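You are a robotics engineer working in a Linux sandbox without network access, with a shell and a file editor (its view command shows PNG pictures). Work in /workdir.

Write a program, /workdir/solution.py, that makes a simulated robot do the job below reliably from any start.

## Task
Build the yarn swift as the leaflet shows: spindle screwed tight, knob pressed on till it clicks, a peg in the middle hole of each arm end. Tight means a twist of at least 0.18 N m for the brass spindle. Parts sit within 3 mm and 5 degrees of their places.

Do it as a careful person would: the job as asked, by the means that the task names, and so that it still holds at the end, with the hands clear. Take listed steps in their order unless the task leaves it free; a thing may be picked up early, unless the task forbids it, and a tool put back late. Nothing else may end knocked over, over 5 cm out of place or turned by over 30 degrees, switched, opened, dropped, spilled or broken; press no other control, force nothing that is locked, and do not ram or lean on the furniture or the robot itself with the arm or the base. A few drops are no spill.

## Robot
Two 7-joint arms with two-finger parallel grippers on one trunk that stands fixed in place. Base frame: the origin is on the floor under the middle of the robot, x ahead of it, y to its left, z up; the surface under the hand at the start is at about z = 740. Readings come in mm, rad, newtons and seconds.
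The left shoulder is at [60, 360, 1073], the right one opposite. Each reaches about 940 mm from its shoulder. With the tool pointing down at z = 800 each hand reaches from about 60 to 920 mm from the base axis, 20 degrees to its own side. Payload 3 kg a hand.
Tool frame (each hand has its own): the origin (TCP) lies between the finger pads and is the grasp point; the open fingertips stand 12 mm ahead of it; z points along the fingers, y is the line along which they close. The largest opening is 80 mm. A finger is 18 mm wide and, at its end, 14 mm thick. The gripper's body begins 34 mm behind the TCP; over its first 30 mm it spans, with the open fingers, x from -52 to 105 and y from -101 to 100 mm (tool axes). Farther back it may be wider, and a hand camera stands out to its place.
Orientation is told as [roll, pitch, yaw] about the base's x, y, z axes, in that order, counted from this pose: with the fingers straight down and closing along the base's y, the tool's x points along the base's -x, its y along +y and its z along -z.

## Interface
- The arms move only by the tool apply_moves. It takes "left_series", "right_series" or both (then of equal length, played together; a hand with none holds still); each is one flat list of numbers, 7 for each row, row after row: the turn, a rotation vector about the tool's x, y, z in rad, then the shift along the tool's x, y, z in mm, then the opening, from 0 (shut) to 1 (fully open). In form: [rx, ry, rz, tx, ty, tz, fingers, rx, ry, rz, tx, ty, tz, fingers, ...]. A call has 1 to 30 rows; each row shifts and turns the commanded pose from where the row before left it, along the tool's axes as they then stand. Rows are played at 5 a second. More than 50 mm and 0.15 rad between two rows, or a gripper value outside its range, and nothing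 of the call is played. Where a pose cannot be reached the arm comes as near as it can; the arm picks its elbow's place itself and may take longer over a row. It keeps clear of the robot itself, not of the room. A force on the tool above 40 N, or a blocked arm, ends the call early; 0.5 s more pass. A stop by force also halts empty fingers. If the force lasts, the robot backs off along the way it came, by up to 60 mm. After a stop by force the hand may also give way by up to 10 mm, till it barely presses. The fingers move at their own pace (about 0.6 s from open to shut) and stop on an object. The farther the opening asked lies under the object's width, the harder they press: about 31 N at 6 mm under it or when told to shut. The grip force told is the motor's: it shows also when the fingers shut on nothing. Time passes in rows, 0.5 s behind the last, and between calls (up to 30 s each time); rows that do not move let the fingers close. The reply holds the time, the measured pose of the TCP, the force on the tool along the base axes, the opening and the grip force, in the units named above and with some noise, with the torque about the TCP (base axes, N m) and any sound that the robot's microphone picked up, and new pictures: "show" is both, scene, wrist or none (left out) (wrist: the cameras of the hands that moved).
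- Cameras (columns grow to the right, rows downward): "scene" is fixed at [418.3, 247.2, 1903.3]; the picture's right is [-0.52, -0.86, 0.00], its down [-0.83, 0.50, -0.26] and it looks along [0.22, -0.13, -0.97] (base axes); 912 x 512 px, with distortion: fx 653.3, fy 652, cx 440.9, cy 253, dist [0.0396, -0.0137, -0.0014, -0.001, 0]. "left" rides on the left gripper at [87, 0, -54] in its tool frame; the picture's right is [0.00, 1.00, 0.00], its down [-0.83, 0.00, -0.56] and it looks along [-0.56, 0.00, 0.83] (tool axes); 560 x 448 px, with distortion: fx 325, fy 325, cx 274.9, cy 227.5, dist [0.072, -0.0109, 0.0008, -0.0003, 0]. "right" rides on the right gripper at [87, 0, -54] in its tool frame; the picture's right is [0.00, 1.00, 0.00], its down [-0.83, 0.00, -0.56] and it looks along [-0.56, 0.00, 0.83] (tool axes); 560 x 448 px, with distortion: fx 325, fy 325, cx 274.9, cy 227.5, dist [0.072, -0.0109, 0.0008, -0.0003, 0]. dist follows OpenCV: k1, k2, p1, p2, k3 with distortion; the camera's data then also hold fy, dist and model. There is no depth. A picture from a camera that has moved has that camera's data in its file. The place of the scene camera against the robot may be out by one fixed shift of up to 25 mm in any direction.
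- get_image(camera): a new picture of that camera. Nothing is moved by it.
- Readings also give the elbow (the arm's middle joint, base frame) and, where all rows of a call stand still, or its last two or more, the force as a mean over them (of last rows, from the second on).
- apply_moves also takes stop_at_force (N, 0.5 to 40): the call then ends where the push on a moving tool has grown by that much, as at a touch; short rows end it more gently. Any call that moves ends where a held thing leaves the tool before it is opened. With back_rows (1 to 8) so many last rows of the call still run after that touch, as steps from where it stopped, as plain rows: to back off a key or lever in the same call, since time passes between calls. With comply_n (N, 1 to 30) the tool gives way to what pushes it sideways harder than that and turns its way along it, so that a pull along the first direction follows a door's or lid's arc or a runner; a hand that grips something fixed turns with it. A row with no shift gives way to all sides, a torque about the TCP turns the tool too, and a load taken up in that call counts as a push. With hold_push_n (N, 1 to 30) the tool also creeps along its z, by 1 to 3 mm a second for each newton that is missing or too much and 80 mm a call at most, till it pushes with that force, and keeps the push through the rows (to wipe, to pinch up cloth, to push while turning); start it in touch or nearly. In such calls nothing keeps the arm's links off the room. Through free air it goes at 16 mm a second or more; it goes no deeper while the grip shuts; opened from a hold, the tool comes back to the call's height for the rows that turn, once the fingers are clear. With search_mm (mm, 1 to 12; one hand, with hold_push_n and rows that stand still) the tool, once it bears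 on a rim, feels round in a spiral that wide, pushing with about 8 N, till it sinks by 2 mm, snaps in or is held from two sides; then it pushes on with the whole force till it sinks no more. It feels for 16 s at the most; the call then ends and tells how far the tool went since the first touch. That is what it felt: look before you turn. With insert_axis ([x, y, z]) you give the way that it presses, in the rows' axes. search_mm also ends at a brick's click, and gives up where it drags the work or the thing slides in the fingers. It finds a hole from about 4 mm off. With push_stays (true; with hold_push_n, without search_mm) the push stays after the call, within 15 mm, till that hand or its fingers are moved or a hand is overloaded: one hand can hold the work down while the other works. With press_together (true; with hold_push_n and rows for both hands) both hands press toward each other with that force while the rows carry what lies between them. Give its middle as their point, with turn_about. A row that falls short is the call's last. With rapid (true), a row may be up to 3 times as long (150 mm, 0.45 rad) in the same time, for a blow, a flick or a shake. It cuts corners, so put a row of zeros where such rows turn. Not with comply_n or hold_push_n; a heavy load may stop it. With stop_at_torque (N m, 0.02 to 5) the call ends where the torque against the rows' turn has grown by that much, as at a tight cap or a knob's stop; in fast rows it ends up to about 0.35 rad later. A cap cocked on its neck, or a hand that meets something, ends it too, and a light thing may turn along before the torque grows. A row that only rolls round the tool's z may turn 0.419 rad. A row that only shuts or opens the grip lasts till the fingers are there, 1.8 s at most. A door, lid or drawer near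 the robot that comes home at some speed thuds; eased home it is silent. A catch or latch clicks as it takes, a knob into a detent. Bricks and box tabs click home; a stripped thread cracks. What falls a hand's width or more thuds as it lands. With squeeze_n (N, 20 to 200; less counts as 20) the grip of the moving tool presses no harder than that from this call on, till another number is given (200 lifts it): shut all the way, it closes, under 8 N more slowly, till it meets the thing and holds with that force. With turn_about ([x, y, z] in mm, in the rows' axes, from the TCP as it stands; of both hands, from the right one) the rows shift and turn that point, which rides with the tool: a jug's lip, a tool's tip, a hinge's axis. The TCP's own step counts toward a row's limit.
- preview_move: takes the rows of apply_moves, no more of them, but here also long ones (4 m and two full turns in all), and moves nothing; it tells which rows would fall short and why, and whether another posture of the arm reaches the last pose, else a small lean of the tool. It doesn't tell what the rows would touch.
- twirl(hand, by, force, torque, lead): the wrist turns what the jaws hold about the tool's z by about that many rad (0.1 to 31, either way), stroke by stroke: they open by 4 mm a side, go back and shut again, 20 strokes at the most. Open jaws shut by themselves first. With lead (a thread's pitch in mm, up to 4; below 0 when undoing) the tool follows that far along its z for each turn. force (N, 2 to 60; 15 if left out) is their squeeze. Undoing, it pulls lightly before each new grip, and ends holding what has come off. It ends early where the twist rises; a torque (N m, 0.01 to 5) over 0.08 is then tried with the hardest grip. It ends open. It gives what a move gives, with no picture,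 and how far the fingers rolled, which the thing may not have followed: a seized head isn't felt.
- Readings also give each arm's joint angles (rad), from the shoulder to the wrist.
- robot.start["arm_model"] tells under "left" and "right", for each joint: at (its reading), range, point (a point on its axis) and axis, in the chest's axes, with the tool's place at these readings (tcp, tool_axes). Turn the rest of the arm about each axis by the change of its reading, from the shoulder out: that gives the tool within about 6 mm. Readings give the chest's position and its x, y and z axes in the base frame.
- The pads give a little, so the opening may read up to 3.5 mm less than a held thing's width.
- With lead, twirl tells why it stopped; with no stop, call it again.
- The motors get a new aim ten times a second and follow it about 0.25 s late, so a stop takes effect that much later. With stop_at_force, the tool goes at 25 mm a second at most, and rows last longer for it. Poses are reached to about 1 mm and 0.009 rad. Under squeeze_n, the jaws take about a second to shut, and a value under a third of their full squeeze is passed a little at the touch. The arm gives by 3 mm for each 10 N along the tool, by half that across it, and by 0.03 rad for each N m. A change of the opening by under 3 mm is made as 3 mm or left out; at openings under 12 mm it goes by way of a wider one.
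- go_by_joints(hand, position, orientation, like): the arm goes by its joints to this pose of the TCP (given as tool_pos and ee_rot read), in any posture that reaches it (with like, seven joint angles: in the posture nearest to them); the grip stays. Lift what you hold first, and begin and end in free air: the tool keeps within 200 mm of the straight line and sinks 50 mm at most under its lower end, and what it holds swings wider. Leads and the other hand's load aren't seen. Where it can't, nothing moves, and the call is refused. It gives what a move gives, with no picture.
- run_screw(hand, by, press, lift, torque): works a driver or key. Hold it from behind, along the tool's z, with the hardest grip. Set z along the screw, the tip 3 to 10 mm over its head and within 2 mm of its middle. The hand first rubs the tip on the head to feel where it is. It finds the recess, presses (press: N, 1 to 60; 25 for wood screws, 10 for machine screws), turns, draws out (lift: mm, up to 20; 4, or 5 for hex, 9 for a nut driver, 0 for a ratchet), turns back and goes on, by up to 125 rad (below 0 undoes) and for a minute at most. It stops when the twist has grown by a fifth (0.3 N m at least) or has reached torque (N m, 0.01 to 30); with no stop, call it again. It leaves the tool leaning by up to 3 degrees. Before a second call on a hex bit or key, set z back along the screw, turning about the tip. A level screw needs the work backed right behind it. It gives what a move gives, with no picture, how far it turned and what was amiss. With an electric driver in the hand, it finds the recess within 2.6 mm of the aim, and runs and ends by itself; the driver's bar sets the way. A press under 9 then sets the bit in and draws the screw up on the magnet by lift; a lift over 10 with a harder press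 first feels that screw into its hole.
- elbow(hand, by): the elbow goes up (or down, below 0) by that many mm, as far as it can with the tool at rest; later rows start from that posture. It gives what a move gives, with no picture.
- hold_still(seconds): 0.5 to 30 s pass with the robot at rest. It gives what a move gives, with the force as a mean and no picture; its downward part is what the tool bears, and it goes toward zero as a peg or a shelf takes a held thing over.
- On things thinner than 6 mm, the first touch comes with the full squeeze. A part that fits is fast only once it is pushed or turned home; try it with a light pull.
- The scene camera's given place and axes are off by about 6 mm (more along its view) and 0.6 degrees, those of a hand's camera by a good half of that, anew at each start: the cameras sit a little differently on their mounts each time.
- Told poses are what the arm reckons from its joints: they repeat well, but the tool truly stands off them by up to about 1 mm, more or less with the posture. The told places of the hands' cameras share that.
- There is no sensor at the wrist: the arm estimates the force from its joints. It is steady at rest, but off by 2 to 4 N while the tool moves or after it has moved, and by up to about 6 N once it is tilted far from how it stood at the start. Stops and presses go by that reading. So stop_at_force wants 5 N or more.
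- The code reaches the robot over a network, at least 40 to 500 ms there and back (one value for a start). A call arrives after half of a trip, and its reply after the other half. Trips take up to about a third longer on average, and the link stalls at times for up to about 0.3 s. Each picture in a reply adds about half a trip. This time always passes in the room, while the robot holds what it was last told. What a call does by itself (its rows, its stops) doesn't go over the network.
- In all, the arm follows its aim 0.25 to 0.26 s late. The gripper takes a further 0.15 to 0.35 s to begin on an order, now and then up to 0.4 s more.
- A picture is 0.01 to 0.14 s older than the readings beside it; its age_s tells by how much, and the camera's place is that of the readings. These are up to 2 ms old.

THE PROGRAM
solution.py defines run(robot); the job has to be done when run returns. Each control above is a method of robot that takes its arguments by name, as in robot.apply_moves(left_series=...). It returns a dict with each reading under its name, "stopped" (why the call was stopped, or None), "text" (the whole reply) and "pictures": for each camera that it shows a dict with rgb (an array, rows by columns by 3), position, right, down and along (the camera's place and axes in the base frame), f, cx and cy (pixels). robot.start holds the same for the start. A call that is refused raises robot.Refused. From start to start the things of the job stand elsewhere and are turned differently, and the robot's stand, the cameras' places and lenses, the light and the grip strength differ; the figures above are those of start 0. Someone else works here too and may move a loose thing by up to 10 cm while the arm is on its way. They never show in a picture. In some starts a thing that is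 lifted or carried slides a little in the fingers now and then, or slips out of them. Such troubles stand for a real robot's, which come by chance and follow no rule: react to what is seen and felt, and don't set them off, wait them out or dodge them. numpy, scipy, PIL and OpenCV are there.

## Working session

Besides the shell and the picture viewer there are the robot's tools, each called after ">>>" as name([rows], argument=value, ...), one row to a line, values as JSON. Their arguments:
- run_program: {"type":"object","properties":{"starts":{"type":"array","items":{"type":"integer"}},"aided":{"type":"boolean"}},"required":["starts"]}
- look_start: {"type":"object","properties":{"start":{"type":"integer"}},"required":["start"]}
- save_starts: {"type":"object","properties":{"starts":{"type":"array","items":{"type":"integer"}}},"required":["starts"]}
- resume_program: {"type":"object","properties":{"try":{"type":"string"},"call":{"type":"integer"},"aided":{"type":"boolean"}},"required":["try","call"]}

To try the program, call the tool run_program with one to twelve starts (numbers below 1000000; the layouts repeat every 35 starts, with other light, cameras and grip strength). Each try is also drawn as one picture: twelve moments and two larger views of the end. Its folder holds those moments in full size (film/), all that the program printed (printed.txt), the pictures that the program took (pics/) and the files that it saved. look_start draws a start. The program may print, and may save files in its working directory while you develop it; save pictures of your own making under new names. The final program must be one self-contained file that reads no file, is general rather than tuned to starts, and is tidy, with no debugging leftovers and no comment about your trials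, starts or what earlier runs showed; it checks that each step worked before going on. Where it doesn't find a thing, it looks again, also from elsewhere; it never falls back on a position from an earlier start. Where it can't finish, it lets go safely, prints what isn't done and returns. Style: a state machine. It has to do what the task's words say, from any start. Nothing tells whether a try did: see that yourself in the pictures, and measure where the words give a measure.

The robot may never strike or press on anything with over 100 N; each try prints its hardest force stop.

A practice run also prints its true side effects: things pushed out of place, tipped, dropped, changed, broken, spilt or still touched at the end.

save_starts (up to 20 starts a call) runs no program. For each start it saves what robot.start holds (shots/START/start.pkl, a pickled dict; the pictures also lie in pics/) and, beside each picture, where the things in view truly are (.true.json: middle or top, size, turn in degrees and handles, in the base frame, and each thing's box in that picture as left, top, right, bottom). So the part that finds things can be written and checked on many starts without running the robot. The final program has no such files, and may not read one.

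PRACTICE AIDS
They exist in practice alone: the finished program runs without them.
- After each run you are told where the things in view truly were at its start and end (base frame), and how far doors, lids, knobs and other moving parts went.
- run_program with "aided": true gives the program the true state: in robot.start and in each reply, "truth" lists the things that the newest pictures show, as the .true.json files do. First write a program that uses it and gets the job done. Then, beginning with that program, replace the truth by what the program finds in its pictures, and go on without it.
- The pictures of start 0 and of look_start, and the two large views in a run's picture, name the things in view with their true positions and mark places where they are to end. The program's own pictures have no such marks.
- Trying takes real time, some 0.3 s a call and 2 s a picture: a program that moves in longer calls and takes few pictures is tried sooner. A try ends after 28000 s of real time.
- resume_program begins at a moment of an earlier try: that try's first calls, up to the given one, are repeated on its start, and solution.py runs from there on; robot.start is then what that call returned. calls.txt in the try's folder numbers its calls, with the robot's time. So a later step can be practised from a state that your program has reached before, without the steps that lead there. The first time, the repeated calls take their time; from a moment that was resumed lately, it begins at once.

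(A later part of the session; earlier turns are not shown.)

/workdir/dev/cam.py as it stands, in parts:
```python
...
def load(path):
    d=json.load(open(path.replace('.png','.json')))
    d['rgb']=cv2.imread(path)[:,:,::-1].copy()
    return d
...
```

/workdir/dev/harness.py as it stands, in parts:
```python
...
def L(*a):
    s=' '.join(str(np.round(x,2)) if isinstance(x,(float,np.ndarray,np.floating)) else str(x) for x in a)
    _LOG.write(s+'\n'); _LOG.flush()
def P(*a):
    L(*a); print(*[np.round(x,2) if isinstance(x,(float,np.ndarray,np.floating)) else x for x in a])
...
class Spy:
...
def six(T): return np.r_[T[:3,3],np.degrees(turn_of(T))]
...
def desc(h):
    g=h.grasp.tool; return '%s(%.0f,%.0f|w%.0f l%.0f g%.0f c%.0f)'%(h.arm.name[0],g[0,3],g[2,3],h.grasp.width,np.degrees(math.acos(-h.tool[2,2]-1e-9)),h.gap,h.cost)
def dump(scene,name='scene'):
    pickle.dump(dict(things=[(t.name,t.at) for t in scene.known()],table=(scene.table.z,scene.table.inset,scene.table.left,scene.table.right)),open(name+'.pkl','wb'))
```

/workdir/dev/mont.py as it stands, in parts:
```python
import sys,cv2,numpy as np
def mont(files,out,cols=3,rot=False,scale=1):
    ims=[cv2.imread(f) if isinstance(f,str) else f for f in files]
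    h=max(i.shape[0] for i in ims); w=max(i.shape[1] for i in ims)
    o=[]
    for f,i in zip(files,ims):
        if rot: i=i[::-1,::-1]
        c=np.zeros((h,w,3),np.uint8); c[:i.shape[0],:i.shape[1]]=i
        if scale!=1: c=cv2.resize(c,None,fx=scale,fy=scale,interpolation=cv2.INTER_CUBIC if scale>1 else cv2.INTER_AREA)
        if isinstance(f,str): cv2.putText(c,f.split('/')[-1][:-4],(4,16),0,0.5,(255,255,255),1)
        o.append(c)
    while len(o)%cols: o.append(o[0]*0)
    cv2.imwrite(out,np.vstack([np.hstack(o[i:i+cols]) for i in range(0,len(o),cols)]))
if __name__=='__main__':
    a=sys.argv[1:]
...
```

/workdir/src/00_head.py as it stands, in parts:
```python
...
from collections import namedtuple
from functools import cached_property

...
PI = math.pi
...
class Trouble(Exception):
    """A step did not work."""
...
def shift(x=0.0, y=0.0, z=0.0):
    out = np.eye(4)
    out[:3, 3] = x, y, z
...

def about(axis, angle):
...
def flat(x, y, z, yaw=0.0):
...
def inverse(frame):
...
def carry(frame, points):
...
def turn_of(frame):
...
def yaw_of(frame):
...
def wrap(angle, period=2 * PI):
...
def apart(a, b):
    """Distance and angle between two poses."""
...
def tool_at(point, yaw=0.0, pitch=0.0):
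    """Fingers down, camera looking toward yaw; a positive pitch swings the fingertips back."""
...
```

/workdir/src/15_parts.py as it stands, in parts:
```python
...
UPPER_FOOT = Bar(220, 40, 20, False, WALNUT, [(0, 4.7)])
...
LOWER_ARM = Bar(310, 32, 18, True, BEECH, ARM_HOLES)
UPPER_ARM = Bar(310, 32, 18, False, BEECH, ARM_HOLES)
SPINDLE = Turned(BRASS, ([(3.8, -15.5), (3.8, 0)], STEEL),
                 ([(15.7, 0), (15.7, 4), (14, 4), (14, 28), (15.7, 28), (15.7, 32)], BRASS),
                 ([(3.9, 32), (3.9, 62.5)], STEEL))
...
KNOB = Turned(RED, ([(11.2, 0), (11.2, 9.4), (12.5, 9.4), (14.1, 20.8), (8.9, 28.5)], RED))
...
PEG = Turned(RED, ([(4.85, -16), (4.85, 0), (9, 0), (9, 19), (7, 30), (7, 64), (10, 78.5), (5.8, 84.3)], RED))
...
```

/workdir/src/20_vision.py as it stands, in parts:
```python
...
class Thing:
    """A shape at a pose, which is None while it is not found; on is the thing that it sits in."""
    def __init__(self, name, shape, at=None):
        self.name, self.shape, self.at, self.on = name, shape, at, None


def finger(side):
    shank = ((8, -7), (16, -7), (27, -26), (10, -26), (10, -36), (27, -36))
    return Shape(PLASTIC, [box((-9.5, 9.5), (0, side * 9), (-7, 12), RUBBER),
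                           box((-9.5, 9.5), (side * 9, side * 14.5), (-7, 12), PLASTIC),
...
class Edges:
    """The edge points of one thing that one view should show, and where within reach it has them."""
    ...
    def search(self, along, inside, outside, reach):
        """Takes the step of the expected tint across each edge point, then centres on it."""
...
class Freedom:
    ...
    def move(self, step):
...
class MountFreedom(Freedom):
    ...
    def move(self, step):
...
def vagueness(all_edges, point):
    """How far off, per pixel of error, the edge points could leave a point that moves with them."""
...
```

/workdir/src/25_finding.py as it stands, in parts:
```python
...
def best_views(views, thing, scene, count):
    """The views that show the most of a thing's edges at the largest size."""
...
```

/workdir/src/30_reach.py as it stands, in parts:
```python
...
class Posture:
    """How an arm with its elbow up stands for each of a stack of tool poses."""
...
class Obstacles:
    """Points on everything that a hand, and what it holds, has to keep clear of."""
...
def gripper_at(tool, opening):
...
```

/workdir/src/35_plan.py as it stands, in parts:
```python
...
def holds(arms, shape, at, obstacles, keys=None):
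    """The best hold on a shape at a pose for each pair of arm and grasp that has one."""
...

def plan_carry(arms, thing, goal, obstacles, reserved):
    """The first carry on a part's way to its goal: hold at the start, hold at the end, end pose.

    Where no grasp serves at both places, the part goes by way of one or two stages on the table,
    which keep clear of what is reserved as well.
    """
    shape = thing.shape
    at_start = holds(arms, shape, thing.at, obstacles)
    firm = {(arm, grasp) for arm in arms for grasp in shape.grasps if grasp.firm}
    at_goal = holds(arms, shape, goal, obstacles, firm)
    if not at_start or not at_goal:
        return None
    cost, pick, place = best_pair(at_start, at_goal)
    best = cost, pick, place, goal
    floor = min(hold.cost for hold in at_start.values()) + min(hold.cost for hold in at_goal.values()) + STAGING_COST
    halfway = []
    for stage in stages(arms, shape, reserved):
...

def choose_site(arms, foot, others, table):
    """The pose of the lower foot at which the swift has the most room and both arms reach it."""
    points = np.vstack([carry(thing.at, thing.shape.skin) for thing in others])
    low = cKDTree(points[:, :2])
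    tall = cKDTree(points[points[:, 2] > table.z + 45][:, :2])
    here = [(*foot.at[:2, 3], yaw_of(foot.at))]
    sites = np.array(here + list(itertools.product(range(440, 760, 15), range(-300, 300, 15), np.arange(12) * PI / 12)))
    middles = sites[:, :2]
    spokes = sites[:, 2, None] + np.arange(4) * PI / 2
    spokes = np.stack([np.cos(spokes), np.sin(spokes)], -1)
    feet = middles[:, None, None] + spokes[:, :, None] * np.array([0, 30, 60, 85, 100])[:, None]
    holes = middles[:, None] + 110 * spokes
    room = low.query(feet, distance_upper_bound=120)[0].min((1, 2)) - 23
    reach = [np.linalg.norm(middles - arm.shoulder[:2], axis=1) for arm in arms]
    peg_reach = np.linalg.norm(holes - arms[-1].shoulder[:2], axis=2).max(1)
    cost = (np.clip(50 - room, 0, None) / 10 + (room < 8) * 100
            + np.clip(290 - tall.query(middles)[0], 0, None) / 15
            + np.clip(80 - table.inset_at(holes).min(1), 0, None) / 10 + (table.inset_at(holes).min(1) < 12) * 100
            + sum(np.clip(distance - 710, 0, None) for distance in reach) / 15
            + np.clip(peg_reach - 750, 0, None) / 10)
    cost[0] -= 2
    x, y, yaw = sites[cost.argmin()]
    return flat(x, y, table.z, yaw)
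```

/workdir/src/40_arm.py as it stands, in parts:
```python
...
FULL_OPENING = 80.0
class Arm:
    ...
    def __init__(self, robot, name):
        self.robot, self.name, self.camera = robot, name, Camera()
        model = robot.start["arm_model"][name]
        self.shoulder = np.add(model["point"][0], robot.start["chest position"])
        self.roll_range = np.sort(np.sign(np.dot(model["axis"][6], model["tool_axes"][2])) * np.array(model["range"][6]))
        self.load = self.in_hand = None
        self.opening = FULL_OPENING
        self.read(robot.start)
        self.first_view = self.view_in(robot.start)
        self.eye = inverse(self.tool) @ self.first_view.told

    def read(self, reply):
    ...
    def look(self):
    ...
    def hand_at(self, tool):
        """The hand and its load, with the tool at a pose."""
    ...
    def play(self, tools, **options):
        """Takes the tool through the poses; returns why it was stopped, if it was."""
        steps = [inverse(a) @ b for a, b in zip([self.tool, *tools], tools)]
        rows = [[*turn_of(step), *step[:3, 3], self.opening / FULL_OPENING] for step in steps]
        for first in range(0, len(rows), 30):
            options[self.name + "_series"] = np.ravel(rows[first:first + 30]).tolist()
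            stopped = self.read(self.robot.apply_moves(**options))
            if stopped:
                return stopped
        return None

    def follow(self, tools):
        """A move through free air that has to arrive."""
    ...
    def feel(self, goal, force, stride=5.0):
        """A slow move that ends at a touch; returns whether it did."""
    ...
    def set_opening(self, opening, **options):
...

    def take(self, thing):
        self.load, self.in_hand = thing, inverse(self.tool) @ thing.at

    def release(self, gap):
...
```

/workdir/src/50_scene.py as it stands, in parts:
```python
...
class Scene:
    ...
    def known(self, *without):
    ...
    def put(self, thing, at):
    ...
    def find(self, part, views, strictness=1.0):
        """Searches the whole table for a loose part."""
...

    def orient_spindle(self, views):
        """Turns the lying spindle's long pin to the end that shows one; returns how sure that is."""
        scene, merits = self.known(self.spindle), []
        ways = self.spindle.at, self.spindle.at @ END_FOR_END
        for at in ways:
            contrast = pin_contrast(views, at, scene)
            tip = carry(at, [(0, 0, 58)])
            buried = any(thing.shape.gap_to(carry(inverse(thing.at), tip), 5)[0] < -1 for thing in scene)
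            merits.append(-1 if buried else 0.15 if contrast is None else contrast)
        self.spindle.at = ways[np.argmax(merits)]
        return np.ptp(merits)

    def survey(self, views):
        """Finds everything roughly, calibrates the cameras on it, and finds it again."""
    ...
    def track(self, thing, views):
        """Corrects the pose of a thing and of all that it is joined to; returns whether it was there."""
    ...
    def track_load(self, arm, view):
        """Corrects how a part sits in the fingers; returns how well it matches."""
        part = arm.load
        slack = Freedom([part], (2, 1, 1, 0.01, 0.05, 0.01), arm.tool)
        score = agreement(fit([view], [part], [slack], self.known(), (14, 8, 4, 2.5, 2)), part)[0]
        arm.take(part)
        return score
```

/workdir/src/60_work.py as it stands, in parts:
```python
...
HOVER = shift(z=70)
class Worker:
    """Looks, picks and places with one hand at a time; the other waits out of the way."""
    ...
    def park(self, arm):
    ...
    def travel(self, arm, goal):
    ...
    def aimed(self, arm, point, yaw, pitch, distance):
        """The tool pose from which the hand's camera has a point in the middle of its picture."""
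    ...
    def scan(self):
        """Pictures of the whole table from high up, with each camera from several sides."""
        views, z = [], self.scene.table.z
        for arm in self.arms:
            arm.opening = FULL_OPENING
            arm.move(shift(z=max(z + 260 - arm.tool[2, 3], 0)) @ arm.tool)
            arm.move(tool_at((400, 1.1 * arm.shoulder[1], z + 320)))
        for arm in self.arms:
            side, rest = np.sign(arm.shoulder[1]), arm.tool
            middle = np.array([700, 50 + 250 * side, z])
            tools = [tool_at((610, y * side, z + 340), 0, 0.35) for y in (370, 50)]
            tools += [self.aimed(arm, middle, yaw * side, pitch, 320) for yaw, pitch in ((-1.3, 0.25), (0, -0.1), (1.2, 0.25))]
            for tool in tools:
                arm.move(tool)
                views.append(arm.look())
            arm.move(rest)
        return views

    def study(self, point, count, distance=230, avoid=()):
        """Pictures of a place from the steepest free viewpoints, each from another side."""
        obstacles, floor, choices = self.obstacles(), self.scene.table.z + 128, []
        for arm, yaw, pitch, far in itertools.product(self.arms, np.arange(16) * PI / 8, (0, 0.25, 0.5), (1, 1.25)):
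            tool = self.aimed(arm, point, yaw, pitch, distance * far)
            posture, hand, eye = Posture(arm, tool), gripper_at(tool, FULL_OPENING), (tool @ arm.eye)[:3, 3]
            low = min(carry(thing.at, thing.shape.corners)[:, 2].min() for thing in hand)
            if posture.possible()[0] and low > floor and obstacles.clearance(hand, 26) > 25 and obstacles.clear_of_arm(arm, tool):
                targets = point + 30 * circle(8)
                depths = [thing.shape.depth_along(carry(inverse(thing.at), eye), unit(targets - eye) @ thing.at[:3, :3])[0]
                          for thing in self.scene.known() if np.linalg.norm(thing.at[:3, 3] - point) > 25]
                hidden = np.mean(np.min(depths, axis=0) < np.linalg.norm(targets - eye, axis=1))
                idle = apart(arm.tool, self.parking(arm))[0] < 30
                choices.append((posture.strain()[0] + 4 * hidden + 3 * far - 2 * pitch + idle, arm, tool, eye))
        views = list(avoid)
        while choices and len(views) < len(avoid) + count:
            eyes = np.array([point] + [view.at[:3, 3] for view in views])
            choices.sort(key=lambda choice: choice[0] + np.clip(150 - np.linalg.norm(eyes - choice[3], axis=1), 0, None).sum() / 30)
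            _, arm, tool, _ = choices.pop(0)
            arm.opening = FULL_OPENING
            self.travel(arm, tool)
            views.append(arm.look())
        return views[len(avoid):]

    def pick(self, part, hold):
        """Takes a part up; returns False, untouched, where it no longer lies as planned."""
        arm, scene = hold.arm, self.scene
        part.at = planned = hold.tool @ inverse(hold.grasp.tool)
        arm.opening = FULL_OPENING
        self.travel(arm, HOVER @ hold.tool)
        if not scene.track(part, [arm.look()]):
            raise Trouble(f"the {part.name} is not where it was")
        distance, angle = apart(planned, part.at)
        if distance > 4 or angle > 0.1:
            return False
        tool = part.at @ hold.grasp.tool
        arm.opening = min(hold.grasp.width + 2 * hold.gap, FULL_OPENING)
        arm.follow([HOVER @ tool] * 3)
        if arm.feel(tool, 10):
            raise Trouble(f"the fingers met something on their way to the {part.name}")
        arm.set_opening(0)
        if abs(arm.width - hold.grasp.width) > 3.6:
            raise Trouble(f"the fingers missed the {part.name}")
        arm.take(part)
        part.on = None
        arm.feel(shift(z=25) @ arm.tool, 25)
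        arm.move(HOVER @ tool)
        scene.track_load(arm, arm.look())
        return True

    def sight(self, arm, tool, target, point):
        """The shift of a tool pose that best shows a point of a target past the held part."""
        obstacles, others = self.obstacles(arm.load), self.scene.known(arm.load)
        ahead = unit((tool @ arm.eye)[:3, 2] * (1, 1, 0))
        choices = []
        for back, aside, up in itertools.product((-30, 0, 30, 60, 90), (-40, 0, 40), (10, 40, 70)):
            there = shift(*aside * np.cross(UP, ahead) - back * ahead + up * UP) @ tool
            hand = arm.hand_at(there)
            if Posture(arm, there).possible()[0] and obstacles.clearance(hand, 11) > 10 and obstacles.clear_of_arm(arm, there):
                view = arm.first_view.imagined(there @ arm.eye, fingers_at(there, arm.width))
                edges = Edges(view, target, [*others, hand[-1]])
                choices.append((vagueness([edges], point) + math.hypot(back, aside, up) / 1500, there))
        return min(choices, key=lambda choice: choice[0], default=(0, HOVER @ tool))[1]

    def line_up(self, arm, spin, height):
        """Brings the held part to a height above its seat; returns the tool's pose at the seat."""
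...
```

```bash
cd /workdir; cut -c1-330 runs/013_start4/log.txt | sed -n '/upper foot l/,$p' | grep -v '^right_\|^left\|^chest'; tail -12 runs/013_start5/log.txt | cut -c1-250; cd runs/013_start4; ls pics | tail -5
```

```text
upper foot l(34,14|w40 l0 g10 c0) > l(34,14|w40 l0 g6 c1)
#48 mv12 l  t125 [784.5 215.9 823.9] F [ 0.4 -0.7 -0.5] M [-0.02  0.07  0.03] w 80.0  
   err [-0.57  0.29 -0.19] [-0.05  0.22  0.06]
#49 pic 17 left
   track upper foot True 0.95/100 sup 0.94 vague 0.11 d [-0.43  0.39  0.  ] [0.   0.   0.02]
#50 mv4 l  t127 [784.4 215.9 824. ] F [ 0.4 -0.7 -0.3] M [-0.01  0.08  0.04] w 60.0  
   err [-0.24 -0.12 -0.09] [-0.05  0.22  0.1 ]
#51 mv14 l {'stop_at_force': 10} t130 [785.1 216.1 753.9] F [ 0.  -1.1  1.3] M [0.   0.06 0.02] w 60.0  
#52 mv1 l  t132 [785.3 216.6 754.1] F [ 0.1 -1.   1.1] M [-0.03 -0.11 -0.03] w 39.8  
#53 mv6 l {'stop_at_force': 25} t134 [784.8 216.7 779.3] F [-0.6  0.  -2.4] M [-0.14 -0.09 -0.07] w 39.8  
#54 mv3 l  t136 [784.6 216.2 823.8] F [-0.2  0.2 -0.1] M [-0.15 -0.06  0.  ] w 39.8  
   err [-0.04  0.18 -0.29] [-0.14  0.09  0.1 ]
#55 pic 18 left
   load upper foot 0.83 d(tool) [-0.28  0.95  0.05] [ 0.15  0.1  -0.37]
#56 mv11 l  t139 [640.4  17.6 788.3] F [-0.6  0.6 -0.9] M [-0.22 -0.05 -0.01] w 39.8  
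   err [-1.05 -0.02  0.09] [ 0.05 -0.15 -0.08]
#57 pic 19 left
   load upper foot 0.88 d(tool) [ 0.25 -0.32  0.14] [ 0.07 -0.   -0.03]
   track lower foot True 0.95/97 sup 0.95 vague 0.07 d [ 0.18 -0.82  0.  ] [0.   0.   0.04]
#58 mv2 l  t141 [613.5 -11.9 788.2] F [ 0.1  0.5 -1. ] M [-0.26 -0.01 -0.12] w 39.8  
   err [-0.18 -0.51 -0.1 ] [-0.   -0.09 -0.09]
#59 mv2 l  t142 [614.3 -10.3 778.5] F [-0.4  0.4 -0.8] M [-0.23 -0.11  0.06] w 39.8  
   err [0.62 1.09 0.15] [ 0.04 -0.05  0.02]
#60 pic 20 left
   load upper foot 0.86 d(tool) [ 0.28  0.03 -0.17] [ 0.06 -0.01  0.09]
#61 mv2 l  t144 [613.8 -11.7 777.9] F [-0.2  0.7 -0.9] M [-0.22 -0.05 -0.03] w 39.8  
   err [-0.05 -0.08 -0.29] [0. 0. 0.]
#62 mv14 l {'stop_at_force': 8} t148 [614.1 -12.  754.1] F [-0.1 -0.7  0.9] M [-0.13  0.05  0.03] w 39.8 stopped in row 14 (left hand): FORCE; the commanded pose now lies on the row's line, as far along as the tool got 
 down True [ 0.45 -0.09 -0.09  0.   -0.03 -0.07] [-0.1 -0.7  0.9]
#63 mv1 l  t149 [614.1 -12.  754.1] F [-0.4 -0.5  1. ] M [-0.02  0.06 -0.02] w 52.0  
#64 mv7 l {'stop_at_force': 15} t151 [613.1 -12.3 783.8] F [-0.5  0.  -1.7] M [-0.13  0.05  0.02] w 52.0  
#65 mv3 l  t152 [614.5 -11.5 825. ] F [ 0.4 -0.2 -0.8] M [-0.03  0.13  0.  ] w 80.0  
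   err [0.61 0.09 0.83] [-0.14  0.02 -0.07]
#66 pic 21 left
   track upper foot True 0.94/80 sup 0.94 vague 0.11 d [ 0.57 -0.44  0.  ] [ 0.   -0.   -0.09]
 there True
spindle r(3,49|w8 l15 g10 c3) > r(3,49|w8 l75 g10 c2)
#67 mv17 l  t158 [ 379.8  431.2 1061.6] F [ 0.4 -1.7 -0.1] M [0.1  0.06 0.04] w 80.0  
   err [-0.2  -0.8   2.01] [0.11 0.   0.11]
#68 mv23 r  t163 [ 818.4 -285.9  827.7] F [ 0.1  0.2 -0.2] M [-0.24 -0.15 -0.1 ] w 80.0  
   err [ 0.77 -2.15 -0.49] [ 0.05  0.04 -0.35]
#69 pic 22 right
   track spindle True 0.80/103 sup 0.6 vague 0.16 d [-0.46  0.27  0.  ] [0.05 0.   0.  ]
#70 mv4 r  t165 [ 817.1 -283.2  828.9] F [ 0.5 -2.3  1.6] M [-0.01 -0.11 -0.31] w 27.6  
   err [-0.11  0.26  0.71] [0.01 0.01 0.22]
#71 mv15 r {'stop_at_force': 10} t169 [ 817.3 -283.9  759.1] F [-2.8  0.1  1.2] M [-0.15 -0.54 -0.24] w 27.6  
#72 mv1 r  t170 [ 817.3 -283.1  758.8] F [-0.3 -0.3  1.2] M [-0.11 -0.23 -0.12] w 7.4  
#73 mv6 r {'stop_at_force': 25} t172 [ 817.4 -283.1  784. ] F [-1.1  0.5 -2.4] M [-0.21 -0.31 -0.38] w 7.4  
#74 mv3 r  t174 [ 816.7 -283.6  827.8] F [ 0.6  2.5 -3.2] M [-0.36 -0.06 -0.07] w 7.4  
   err [-0.51 -0.14 -0.39] [-0.08 -0.06 -0.35]
#75 pic 23 right
   load spindle 0.39 d(tool) [-0.11 -1.29  1.17] [0.16 1.57 0.5 ]
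#76 mv30 r  t182 [641.9  16.8 838. ] F [-1.1 -1.6  1.6] M [-0.45 -0.55 -0.62] w 7.4  
   err [-0.79 -0.31 -0.16] [ 0.16 -0.01  0.12]
#77 pic 24 right
   load spindle 0.34 d(tool) [-1.31  0.67 -2.49] [-0.05 -2.62 -0.09]
   track upper foot True 0.81/83 sup 0.75 vague 0.14 d [-0.7  -0.55  0.  ] [ 0. -0. -0.]
#78 mv3 r  t184 [592.    9.6 838.2] F [-1.1  1.8  1.4] M [-0.46 -0.45 -0.43] w 7.4  
   err [ 0.38 -0.69  0.2 ] [-0.15  0.22  0.3 ]
#79 mv2 r  t185 [591.8  11.1 829. ] F [-4.  -2.5  1.1] M [-0.47 -0.67 -0.72] w 7.4  
   err [0.18 0.81 0.37] [-0.3  -0.18 -0.25]
#80 pic 25 right
   load spindle 0.45 d(tool) [0.17 0.26 0.43] [-0.04  0.4  -0.14]
#81 mv2 r  t186 [591.5  10.2 828.6] F [-1.8 -2.2  1.7] M [-0.49 -0.47 -0.74] w 7.4  
   err [-0.1   0.19  0.02] [-0.04 -0.04  0.11]
#82 mv10 r {'stop_at_force': 8} t189 [591.5  10.5 812.8] F [-3.8 -0.9  6.7] M [-0.56 -0.73 -0.53] w 7.4  
 down False [-0.4   0.06 -1.78 -0.17  0.05 -0.16] [-3.8 -0.9  6.7]
#83 mv1 r  t191 [591.5  10.6 812.8] F [-2.9 -0.7  3.8] M [-0.42 -0.77 -0.51] w 27.4  
#84 mv7 r {'stop_at_force': 15} t193 [591.4   9.2 841.1] F [-2.9 -2.   2. ] M [-0.33 -0.65 -0.52] w 27.4  
#85 mv3 r  t195 [592.   10.2 884.1] F [-1.  -0.3  2.3] M [-0.5  -0.59 -0.41] w 80.0  
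   err [ 0.39  0.09 -0.48] [-0.14  0.2   0.23]
#86 pic 26 right
   track spindle True 0.54/66 sup 0.5 vague 0.13 d [-0.28  0.31  0.05] [-0.15 -0.14  0.13]
 there True
#87 mv16 r  t200 [ 379.3 -431.  1058.1] F [1.7 0.9 0.7] M [-0.29  0.19 -0.17] w 80.0  
   err [-0.7   1.   -1.49] [ 0.11  0.11 -0.11]
#88 mv14 l  t204 [588.4  12.9 884.2] F [-0.6 -0.3  0.7] M [-0.03 -0.08 -0.14] w 80.0  
   err [-1.02  0.12 -1.94] [-0.02  0.18 -0.25]
#89 pic 27 left
   track spindle True 0.81/93 sup 0.77 vague 0.22 d [0.35 0.61 0.01] [ 0.19 -0.29 -0.01]
#90 mv4 l  t207 [589.8  13.5 885.4] F [-1.  -1.1  0.3] M [ 0.03  0.02 -0.04] w 30.4  
   err [0.32 0.06 0.25] [0.26 0.09 0.04]
#91 mv15 l {'stop_at_force': 10} t211 [589.7  13.6 814.9] F [-0.4 -1.3  1.8] M [-0.02  0.05  0.03] w 30.4  
#92 twirl l {'by': 25, 'force': 15, 'lead': 1.25} t274 [589.7  17.  811.7] F [-0.5 -0.1 -0.1] M [-0.12  0.06  0.01] w 14.8  fingers rolled: 19.722 | strokes: 7
0.11]
fingers rolled: 19.722
strokes: 7 [589.7  17.  811.7]
#93 pic 28 left
#94 twirl l {'by': 25, 'force': 15, 'lead': 1.25} t334 [590.1  19.6 811.8] F [-0.2 -1.   0.1] M [-0.01  0.15  0.04] w 14.8  fingers rolled: 15.533 | strokes: 6
0.12]
fingers rolled: 15.533
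strokes: 6 [590.1  19.6 811.8]
#95 pic 29 left
 there True
upper foot l(34,14|w40 l0 g10 c0) > l(34,14|w40 l0 g6 c1)
#50 mv18 r  t126 [ 378.6 -431.9 1059.7] F [ 0.2  0.9 -0.4] M [-0.02  0.07 -0.13] w 79.8  
   err [-1.4   0.34 -0.28] [ 0.11 -0.   -0.  ]
#51 mv12 l  t129 [648.5 297.6 824.2] F [-0.1  1.   0.2] M [-0.06  0.   -0.07] w 80.0  
   err [ 0.25 -0.46 -0.28] [0.   0.   0.06]
#52 pic 17 left
   track upper foot True 0.95/98 sup 0.94 vague 0.11 d [ 0.17 -0.    0.  ] [ 0.    0.   -0.02]
#53 mv4 l  t130 [648.1 297.9 824.2] F [-1.4 -0.1 -0.2] M [ 0.   -0.07 -0.07] w 60.0  
   err [-0.32 -0.14 -0.28] [-0.   -0.06  0.08]
#54 mv14 l {'stop_at_force': 10} t134 [648.6 298.5 754.7] F [-0.5 -0.4  1.4] M [-0.01 -0.09  0.02] w 60.0  
#55 mv1 l  t136 [648.5 298.5 754.8] F [-0.6 -0.5  1.5] M [-0.01 -0.1   0.02] w 0.0  
113_left.png
118_left.json
118_left.png
121_left.json
121_left.png
```

```bash
cd /workdir/runs/013_start4; python - <<'EOF'
import sys; sys.path.insert(0,'/workdir/dev')
from mont import *
ims=[cv2.resize(cv2.imread(f),(560,448),interpolation=cv2.INTER_AREA) for f in ('o075.jpg','o077.jpg','o086.jpg','o089.jpg')]+[cv2.imread('pics/'+f)[::-1,::-1] for f in ('118_left.png','121_left.png')]
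mont(ims,'/tmp/a.png',3)
EOF
```

```text
(no output)
```

View /tmp/a.png

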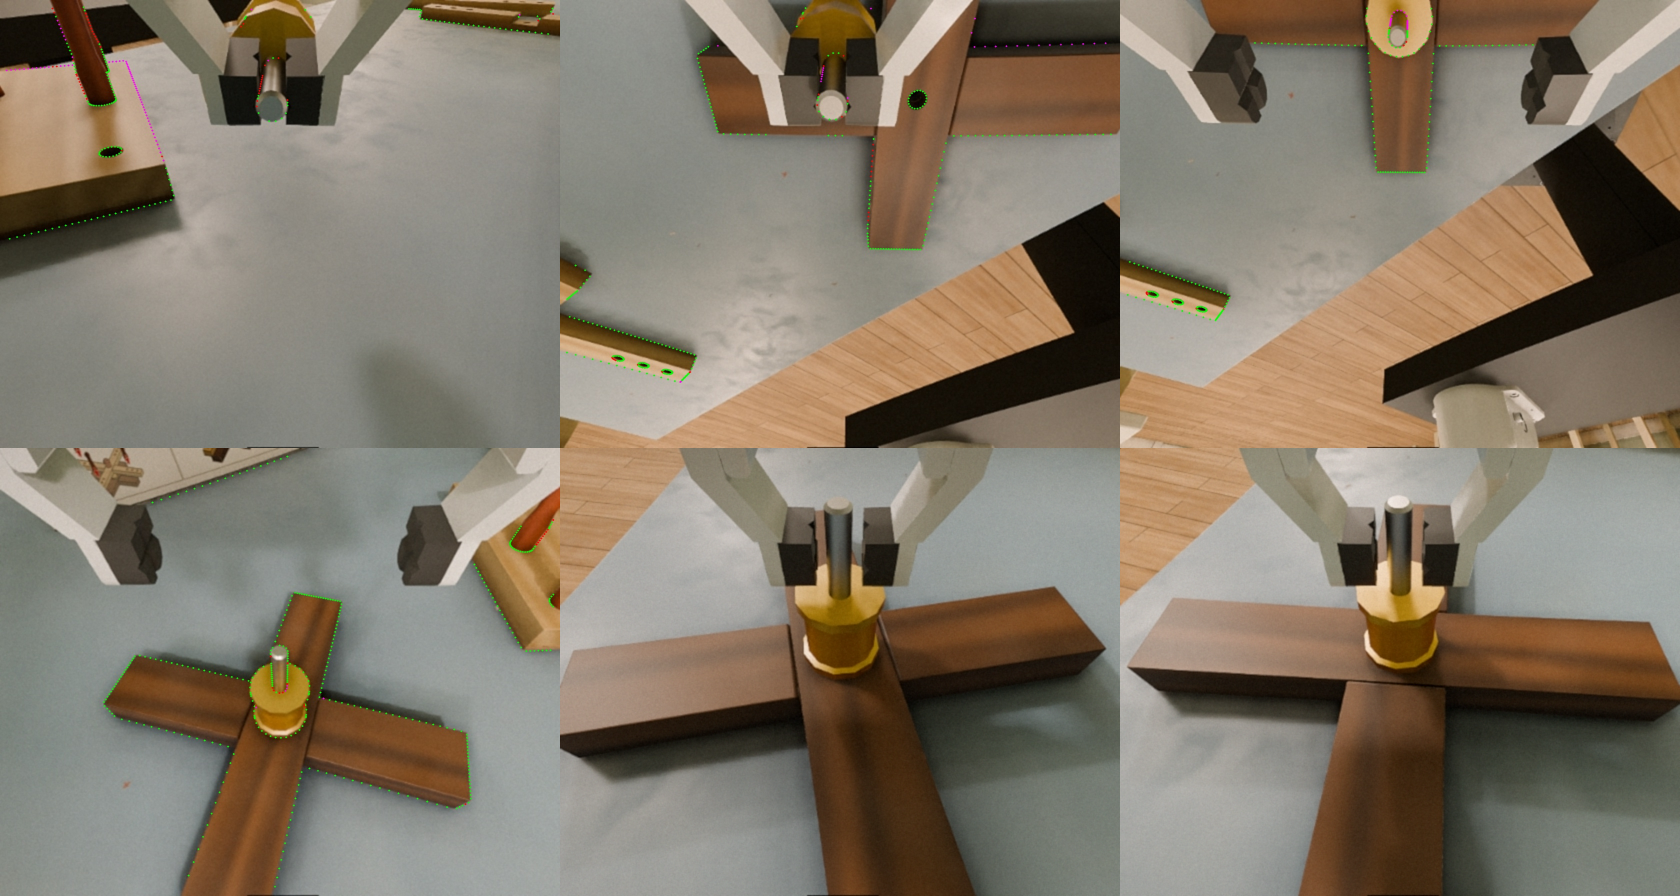

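```bash
cd /workdir; python - <<'EOF'
p='/workdir/src/00_head.py'; s=open(p).read()
s=s.replace("from functools import","from enum import Enum, auto\nfrom functools import")
open(p,'w').write(s)

p='/workdir/src/35_plan.py'; s=open(p).read()
s=s.replace('''def plan_carry(arms, thing, goal, obstacles, reserved):''','''def plan_carry(arms, thing, goal, obstacles, reserved, held=None):''')
s=s.replace('''    at_start = holds(arms, shape, thing.at, obstacles)
''','''    at_start = {(held.arm, held.grasp): held} if held else holds(arms, shape, thing.at, obstacles)
''')
s=s.replace('''    which keep clear of what is reserved as well.
''','''    which keep clear of what is reserved as well.  A part in a hand starts from that hold.
''')
open(p,'w').write(s)

p='/workdir/src/40_arm.py'; s=open(p).read()
s=s.replace("self.load = self.in_hand = None\n","self.load = self.in_hand = self.hold = None\n")
s=s.replace('''            if stopped:
                return stopped
''','''            if self.load and self.width < self.hold.grasp.width - 5:
                part, self.load = self.load, None
                part.lose()
                raise Trouble(f"the {part.name} slipped out of the fingers")
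            if stopped:
                return stopped
''')
s=s.replace('''    def take(self, thing):
        self.load, self.in_hand = thing, inverse(self.tool) @ thing.at
''','''    def take(self, part, hold):
        self.load, self.in_hand, self.hold = part, inverse(self.tool) @ part.at, hold
''')
open(p,'w').write(s)

p='/workdir/src/20_vision.py'; s=open(p).read()
s=s.replace('''        self.name, self.shape, self.at, self.on = name, shape, at, None
''','''        self.name, self.shape, self.at, self.on = name, shape, at, None
        self.last_seen = None

    def lose(self):
        self.last_seen, self.at, self.on = self.at[:3, 3], None, None
''')
open(p,'w').write(s)

p='/workdir/src/50_scene.py'; s=open(p).read()
s=s.replace("        arm.take(part)\n","        arm.take(part, arm.hold)\n")
s=s.replace('''    def orient_spindle(''','''    def find_group(self, root, views):
        """Searches for the block or the swift by its topmost board; it is taken to have turned little."""
        group, before = self.group(root), root.at
        boards = [thing for thing in group if thing is self.block or thing in self.bars]
        top, was = boards[-1], boards[-1].at
        level, rest = was[2, 3] - self.table.z, top.shape.rests[0]
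        rest = rest._replace(at=shift(z=level), height=rest.height + 2 * level, yaws=1)
        for _, at in search(views, top.shape, self.known(*group), self.table, [rest]):
            turn = wrap(yaw_of(at) - yaw_of(was), PI / 2 if len(boards) > 1 else PI)
            self.put(root, flat(*at[:3, 3], yaw_of(was) + turn) @ inverse(was) @ root.at)
            if self.track(top, views):
                return True
            self.put(root, before)
        return False

    def refresh(self, views, held):
        """Checks all that the views should show and searches for the rest; returns what is missing."""
        missing = []
        for thing in self.known(self.leaflet, self.yarn, held):
            chosen = best_views(views, thing, self.known(thing), 3)
            shown = chosen and vagueness([Edges(view, thing, self.known()) for view in chosen], thing.at[:3, 3]) < 0.6
            if shown and not self.track(thing, chosen):
                if len(self.group(thing)) == 1:
                    thing.lose()
                elif not thing.on and not self.find_group(thing, views):
                    missing.append(thing)
        for part in self.parts:
            if part.at is None:
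                self.find(part, views)
        return missing + [part for part in self.parts if part.at is None]

    def orient_spindle(''')
open(p,'w').write(s)

p='/workdir/src/60_work.py'; s=open(p).read()
s=s.replace('''        for arm, yaw, pitch, far in itertools.product(self.arms, np.arange(16) * PI / 8, (0, 0.25, 0.5), (1, 1.25)):
            tool = self.aimed(arm, point, yaw, pitch, distance * far)
            posture, hand, eye = Posture(arm, tool), gripper_at(tool, FULL_OPENING), (tool @ arm.eye)[:3, 3]''',
'''        for arm, yaw, pitch, far in itertools.product(arms, np.arange(16) * PI / 8, (0, 0.25, 0.5), (1, 1.25, 1.5)):
            tool = self.aimed(arm, point, yaw, pitch, distance * far)
            posture, hand, eye = Posture(arm, tool), arm.hand_at(tool), (tool @ arm.eye)[:3, 3]''')
s=s.replace('''        obstacles, floor, choices = self.obstacles(), self.scene.table.z + 128, []
''','''        arms = [arm for arm in self.arms if arm.load] or self.arms
        obstacles, floor, choices = self.obstacles(arms[0].load), self.scene.table.z + 128, []
''')
s=s.replace('''            arm.opening = FULL_OPENING
            self.travel(arm, tool)
            views''','''            self.travel(arm, tool)
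            views''')
s=s.replace('''        arm.opening = FULL_OPENING
        self.travel(arm, HOVER @ hold.tool)''','''        self.travel(arm, HOVER @ hold.tool)''')
s=s.replace("        arm.take(part)\n","        arm.take(part, hold)\n")
s=s.replace('''    def sight(self''','''    def withdraw(self, arm, gap):
        """Lets go and takes the hand straight up."""
        start = arm.tool
        arm.release(gap)
        arm.feel(shift(z=30) @ start, 15)
        arm.opening = FULL_OPENING
        arm.move(HOVER @ start)

    def sight(self''')
s+='''
    def lower(self, arm, tool, play):
        """Lowers the held part till it bears, feeling for the way in if that is more than play too high."""
        arm.feel(shift(z=-4) @ tool, 8, 2.0)
        if arm.tool[2, 3] > tool[2, 3] + play:
            arm.play([arm.tool] * 3, hold_push_n=10, search_mm=3, insert_axis=(-arm.tool[2, :3]).tolist())
            arm.feel(shift(z=tool[2, 3] - 4 - arm.tool[2, 3]) @ arm.tool, 8, 2.0)
        return arm.tool[2, 3] - tool[2, 3]
'''
open(p,'w').write(s)
EOF
cat > src/70_job.py <<'EOF'


# ---------------------------------------------------------------- the job

class State(Enum):
    SURVEY = auto()
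    CHOOSE = auto()
    PICK = auto()
    PLACE = auto()
    SCREW = auto()
    PRESS = auto()
    INSPECT = auto()
    RECOVER = auto()
    DONE = auto()
    GIVE_UP = auto()


# How far above its seat a part is still clear of what takes it.
ENTRY = {UPPER_FOOT: 20, SPINDLE: 10, LOWER_ARM: 31, UPPER_ARM: 31, KNOB: 13, PEG: 16}


class Job(Worker):
    """The leaflet's steps as a state machine; each state's method returns the next state."""

    def __init__(self, robot):
        super().__init__(robot)
        self.robot = robot
        self.site = self.part = self.plan = None
        self.tight = self.clicked = False
        self.troubles = 0

    def run(self):
        state = State.SURVEY
        while state not in (State.DONE, State.GIVE_UP):
            try:
                state = getattr(self, "on_" + state.name.lower())()
            except (Trouble, self.robot.Refused) as trouble:
                print(f"{state.name.lower()}: {trouble}")
                self.troubles += 1
                state = State.RECOVER if self.troubles < 6 else State.GIVE_UP

    def on_survey(self):
        scene = self.scene
        views = [arm.first_view for arm in self.arms] + self.scan()
        scene.survey(views)
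        spindle = scene.spindle
        point = carry(scene.block.at, (130, 0, 15)) if spindle.at is None else carry(spindle.at, (0, 0, 16))
        close = self.study(point, 2)
        scene.find(spindle, views + close)
        if spindle.at is not None and not spindle.on:
            scene.orient_spindle(close)
        return State.CHOOSE

    def on_choose(self):
        scene = self.scene
        if not scene.upper_foot.on:
            self.site = choose_site(self.arms, scene.lower_foot, scene.known(scene.lower_foot), scene.table, self.site)
        swift = scene.group(scene.lower_foot)
        if len(swift) == 1 and apart(self.site, scene.lower_foot.at)[0] > 1:
            self.part = scene.lower_foot
        elif scene.spindle in swift and not self.tight:
            return State.SCREW
        elif scene.knob in swift and not self.clicked:
            return State.PRESS
        else:
            order = [scene.upper_foot, scene.spindle, scene.lower_arm, scene.upper_arm, scene.knob, *scene.pegs]
            self.part = next((part for part in order if part not in swift), None)
        return State.PICK if self.part else State.INSPECT

    def plan_carry(self, held=None):
        scene, part = self.scene, self.part
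        goal = self.site if part is scene.lower_foot else scene.seat(part)[0]
        site = scene.lower_foot.at if scene.upper_foot.on else self.site
        reserved = [Thing("site", LOWER_ARM, site @ about("z", angle)) for angle in (0, PI / 2)]
        plan = plan_carry(self.arms, part, goal, self.obstacles(part), Obstacles(scene.known(part) + reserved, scene.table), held)
        if not plan:
            raise Trouble(f"no hand can bring the {part.name} to its place")
        self.plan = (*plan, plan[2] is goal and part is not scene.lower_foot)

    def on_pick(self):
        self.plan_carry()
        return State.PLACE if self.pick(self.part, self.plan[0]) else State.PICK

    def on_place(self):
        scene, part = self.scene, self.part
        _, hold, end, seated = self.plan
        arm, spun = hold.arm, hold.tool @ inverse(hold.grasp.tool)
        if seated:
            spin = inverse(end) @ spun
            tool = self.line_up(arm, spin, ENTRY[part.shape] + 4)
            play = 12 if part is scene.knob else 2.5
            if self.lower(arm, tool, play) > play:
                arm.feel(shift(z=ENTRY[part.shape]) @ arm.tool, 15)
                raise Trouble(f"the {part.name} did not go in")
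            if part is scene.knob:
                arm.play([arm.tool] * 15, hold_push_n=28)
                self.clicked = "click" in arm.text
            seat, taker = scene.seat(part)
            self.withdraw(arm, hold.gap)
            part.at, part.on = seat @ spin, taker
        else:
            self.travel(arm, shift(z=30) @ spun @ inverse(arm.in_hand))
            scene.track_load(arm, arm.look())
            if self.lower(arm, spun @ inverse(arm.in_hand), np.inf) > 4:
                raise Trouble(f"the {part.name} met something on the table")
            self.withdraw(arm, hold.gap)
            part.at = spun
        if not scene.track(part, [arm.look()]):
            raise Trouble(f"the {part.name} is not where it was put")
        return State.CHOOSE

    def on_screw(self):
        return State.DONE

    def on_press(self):
        self.clicked = True
        return State.CHOOSE

    def on_inspect(self):
        self.study(carry(self.scene.lower_foot.at, (0, 0, 70)), 2, 330)
        for arm in self.arms:
            self.park(arm)
        return State.DONE

    def on_recover(self):
        scene = self.scene
        for arm in self.arms:
            if arm.load:
                arm.feel(shift(z=30) @ arm.tool, 20)
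            elif arm.opening < FULL_OPENING:
                self.withdraw(arm, 5)
        holder = next((arm for arm in self.arms if arm.load), None)
        wanted = scene.lower_foot if holder else self.part
        views = []
        for _ in range(4):
            point = wanted.last_seen if wanted.at is None else wanted.at[:3, 3]
            views += self.study(np.r_[point[:2], scene.table.z + 20], 2, 280, views)
            missing = scene.refresh(views, holder and holder.load)
            if not missing:
                break
            wanted = missing[0]
        else:
            raise Trouble(f"the {wanted.name} is not to be seen")
        if holder:
            self.plan_carry(holder.hold)
            return State.PLACE
        return State.CHOOSE


def run(robot):
    Job(robot).run()
EOF
python - <<'EOF'
p='/workdir/src/35_plan.py'; s=open(p).read()
s=s.replace("def choose_site(arms, foot, others, table):","def choose_site(arms, foot, others, table, former):")
s=s.replace("    cost[0] -= 2\n","    cost[0] -= 2 if former is None else 6\n")
open(p,'w').write(s)
p='/workdir/dev/harness.py'; s=open(p).read()
s+='''
_run=run
def run(robot):
    global SPY
    SPY=Spy(robot); _run(SPY)
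def _hook(name):
    f=getattr(Job,name)
    def g(s):
        global JOB; JOB=s
        L('==',name,s.part.name if s.part else '')
        try: r=f(s)
        except Trouble as e: L('!!',e); raise
        if name=='on_survey': dump(s.scene); L('table',s.scene.table.z)
        return r
    setattr(Job,name,g)
_pc=Job.plan_carry
def pc(s,held=None):
    _pc(s,held); L('   plan',s.part.name,desc(s.plan[0]),'>' if s.plan[3] else '~',desc(s.plan[1]))
Job.plan_carry=pc
_lo=Worker.lower
def lo(s,arm,tool,play):
    n=SPY.n; r=_lo(s,arm,tool,play); P(arm.load.name,'in',SPY.n-n,six(inverse(tool@arm.in_hand)@arm.load.at)[:3].round(1)); return r
Worker.lower=lo
def hooks():
    for n in dir(Job):
        if n.startswith('on_'): _hook(n)
'''
open(p,'w').write(s)
EOF
cat > dev/e2.py <<'EOF'
def on_screw(s):
    sc=s.scene; sp=sc.spindle
    arm=min(s.arms,key=lambda a:Posture(a,tool_at(sp.at[:3,3])).stretch[0])
    def tool_roll(r,z):
        t=tool_at(carry(sp.at,(0,0,z))); return t@about('z',r-Posture(arm,t).roll[0])
    r0=arm.roll_range[0]+0.3
    s.travel(arm,HOVER@tool_roll(r0,36)); sc.track(sp,[arm.look()])
    arm.opening=42; t=tool_roll(r0,36); arm.follow([HOVER@t]*3); arm.feel(t,10)
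    hit=False; tot=0
    for stroke in range(8):
        arm.set_opening(0); z0=arm.tool[2,3]; k=0
        while k<4.7 and not hit:
            a=arm.tool
            hit=arm.play([a@about('z',0.2*i) for i in range(1,9)],hold_push_n=15,stop_at_torque=0.25); k+=1.6
            tot+=turn_of(inverse(a)@arm.tool)[2]; L('   tot',tot)
        if hit:
            P('hit',tot,arm.tool[2,3],arm.moment)
            for i in range(8):
                a=arm.tool; arm.play([a@about('z',0.02*i) for i in (1,2,3,3,3,3)],hold_push_n=15); P(turn_of(inverse(a)@arm.tool)[2],arm.moment[2],arm.force[2])
                if abs(arm.moment[2])>0.9: break
            break
        arm.set_opening(42); a=arm.tool
        arm.play([a@about('z',-0.4*i) for i in range(1,13)])
    y=yaw_of(sc.lower_foot.at); s.withdraw(arm,5); sp.at=shift(z=-5.5)@sp.at
    v=arm.look(); P(sc.track(sp,[v]),sc.find_group(sc.lower_foot,[v]),np.degrees(yaw_of(sc.lower_foot.at)-y))
    s.tight=True
    return State.CHOOSE
Job.on_screw=on_screw
hooks()
EOF
./mk harness e2
```

```text
(no output)
```

>>> run_program(starts=[4,5])

```text
start 4: the program ran to its end; ended at 554 s after 220 calls; force stops 0; side effects: sw arm low is still touched; picture: runs/014_start4/film.png
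truly, at the start (base frame, mm): 
truly, at the end (base frame, mm): 
lower foot in 1 [-0.8 -1.9 -0.6]
upper foot in 1 [0.3 0.4 0.4]
spindle in 1 [-0.7  0.1 -1.3]
hit 19.21 791.5 [-0.05 -0.09  0.22]
0.06 0.05 14.4
0.06 0.05 14.7
0.06 -0.07 14.9
0.06 0.07 15.0
0.05 0.02 14.5
0.06 -0.09 16.3
0.06 0.01 16.1
0.06 0.05 15.7
False True -1.25
pick: the lower arm is not where it was
place: the spindle is not where it was
recover: the lower foot is not to be seen
solution.py:235: RuntimeWarning: overflow encountered in square
  near = np.flatnonzero(offset @ offset - np.maximum(rays @ offset, 0) ** 2 < solid.radius ** 2)
solution.py:576: RuntimeWarning: overflow encountered in matmul
  thing.at = motion @ thing.at
solution.py:576: RuntimeWarning: invalid value encountered in matmul
  thing.at = motion @ thing.at
solution.py:456: RuntimeWarning: invalid value encountered in matmul
  own_depth, own_stuff = thing.shape.depth_along(carry(back, self.at[:3, 3]), rays @ back[:3, :3].T)
solution.py:80: RuntimeWarning: invalid value encountered in divide
  return vectors / np.maximum(np.linalg.norm(vectors, axis=-1, keepdims=True), 1e-9)
solution.py:219: RuntimeWarning: invalid value encountered in multiply
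  cosine = (out * radius - up * (eye[2] - z)) / (out * max(math.hypot(*eye[:2]), 1e-6))
solution.py:219: RuntimeWarning: invalid value encountered in divide
  cosine = (out * radius - up * (eye[2] - z)) / (out * max(math.hypot(*eye[:2]), 1e-6))
solution.py:235: RuntimeWarning: invalid value encountered in subtract
  near = np.flatnonzero(offset @ offset - np.maximum(rays @ offset, 0) ** 2 < solid.radius ** 2)
recover: the lower foot is not to be seen
recover: the lower foot is not to be seen
recover: the lower foot is not to be seen

start 5: the program ran to its end; ended at 375 s after 149 calls; force stops 0; side effects: sw foot is still touched; picture: runs/014_start5/film.png
truly, at the start (base frame, mm): 
truly, at the end (base frame, mm): 
1 [ 0.9 -0.4 -0.5]
place: the lower foot is not where it was
recover: the lower foot is not to be seen
recover: the lower foot is not to be seen
solution.py:235: RuntimeWarning: overflow encountered in square
  near = np.flatnonzero(offset @ offset - np.maximum(rays @ offset, 0) ** 2 < solid.radius ** 2)
solution.py:235: RuntimeWarning: overflow encountered in matmul
  near = np.flatnonzero(offset @ offset - np.maximum(rays @ offset, 0) ** 2 < solid.radius ** 2)
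solution.py:235: RuntimeWarning: invalid value encountered in subtract
  near = np.flatnonzero(offset @ offset - np.maximum(rays @ offset, 0) ** 2 < solid.radius ** 2)
  s = (x.conj() * x).real
recover: the block is not to be seen
solution.py:54: RuntimeWarning: overflow encountered in matmul
  out[:3, 3] = -frame[:3, :3].T @ frame[:3, 3]
solution.py:80: RuntimeWarning: invalid value encountered in divide
  return vectors / np.maximum(np.linalg.norm(vectors, axis=-1, keepdims=True), 1e-9)
solution.py:219: RuntimeWarning: invalid value encountered in multiply
  cosine = (out * radius - up * (eye[2] - z)) / (out * max(math.hypot(*eye[:2]), 1e-6))
  sqnorm = x.dot(x)
solution.py:436: RuntimeWarning: overflow encountered in multiply
  y * gain + 2 * p2 * x * y + p1 * (r2 + 2 * y * y)], -1)
solution.py:433: RuntimeWarning: overflow encountered in multiply
  r2 = np.minimum(x * x + y * y, 1.6)
solution.py:433: RuntimeWarning: overflow encountered in add
  r2 = np.minimum(x * x + y * y, 1.6)
solution.py:435: RuntimeWarning: overflow encountered in multiply
  bent = np.stack([x * gain + 2 * p1 * x * y + p2 * (r2 + 2 * x * x),
solution.py:574: RuntimeWarning: overflow encountered in matmul
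  motion = self.frame @ pose(step[:3], step[3:]) @ inverse(self.frame)
solution.py:574: RuntimeWarning: invalid value encountered in matmul
  motion = self.frame @ pose(step[:3], step[3:]) @ inverse(self.frame)
solution.py:576: RuntimeWarning: invalid value encountered in matmul
  thing.at = motion @ thing.at
solution.py:576: RuntimeWarning: overflow encountered in matmul
  thing.at = motion @ thing.at
recover: the lower foot is not to be seen
recover: the lower foot is not to be seen
```

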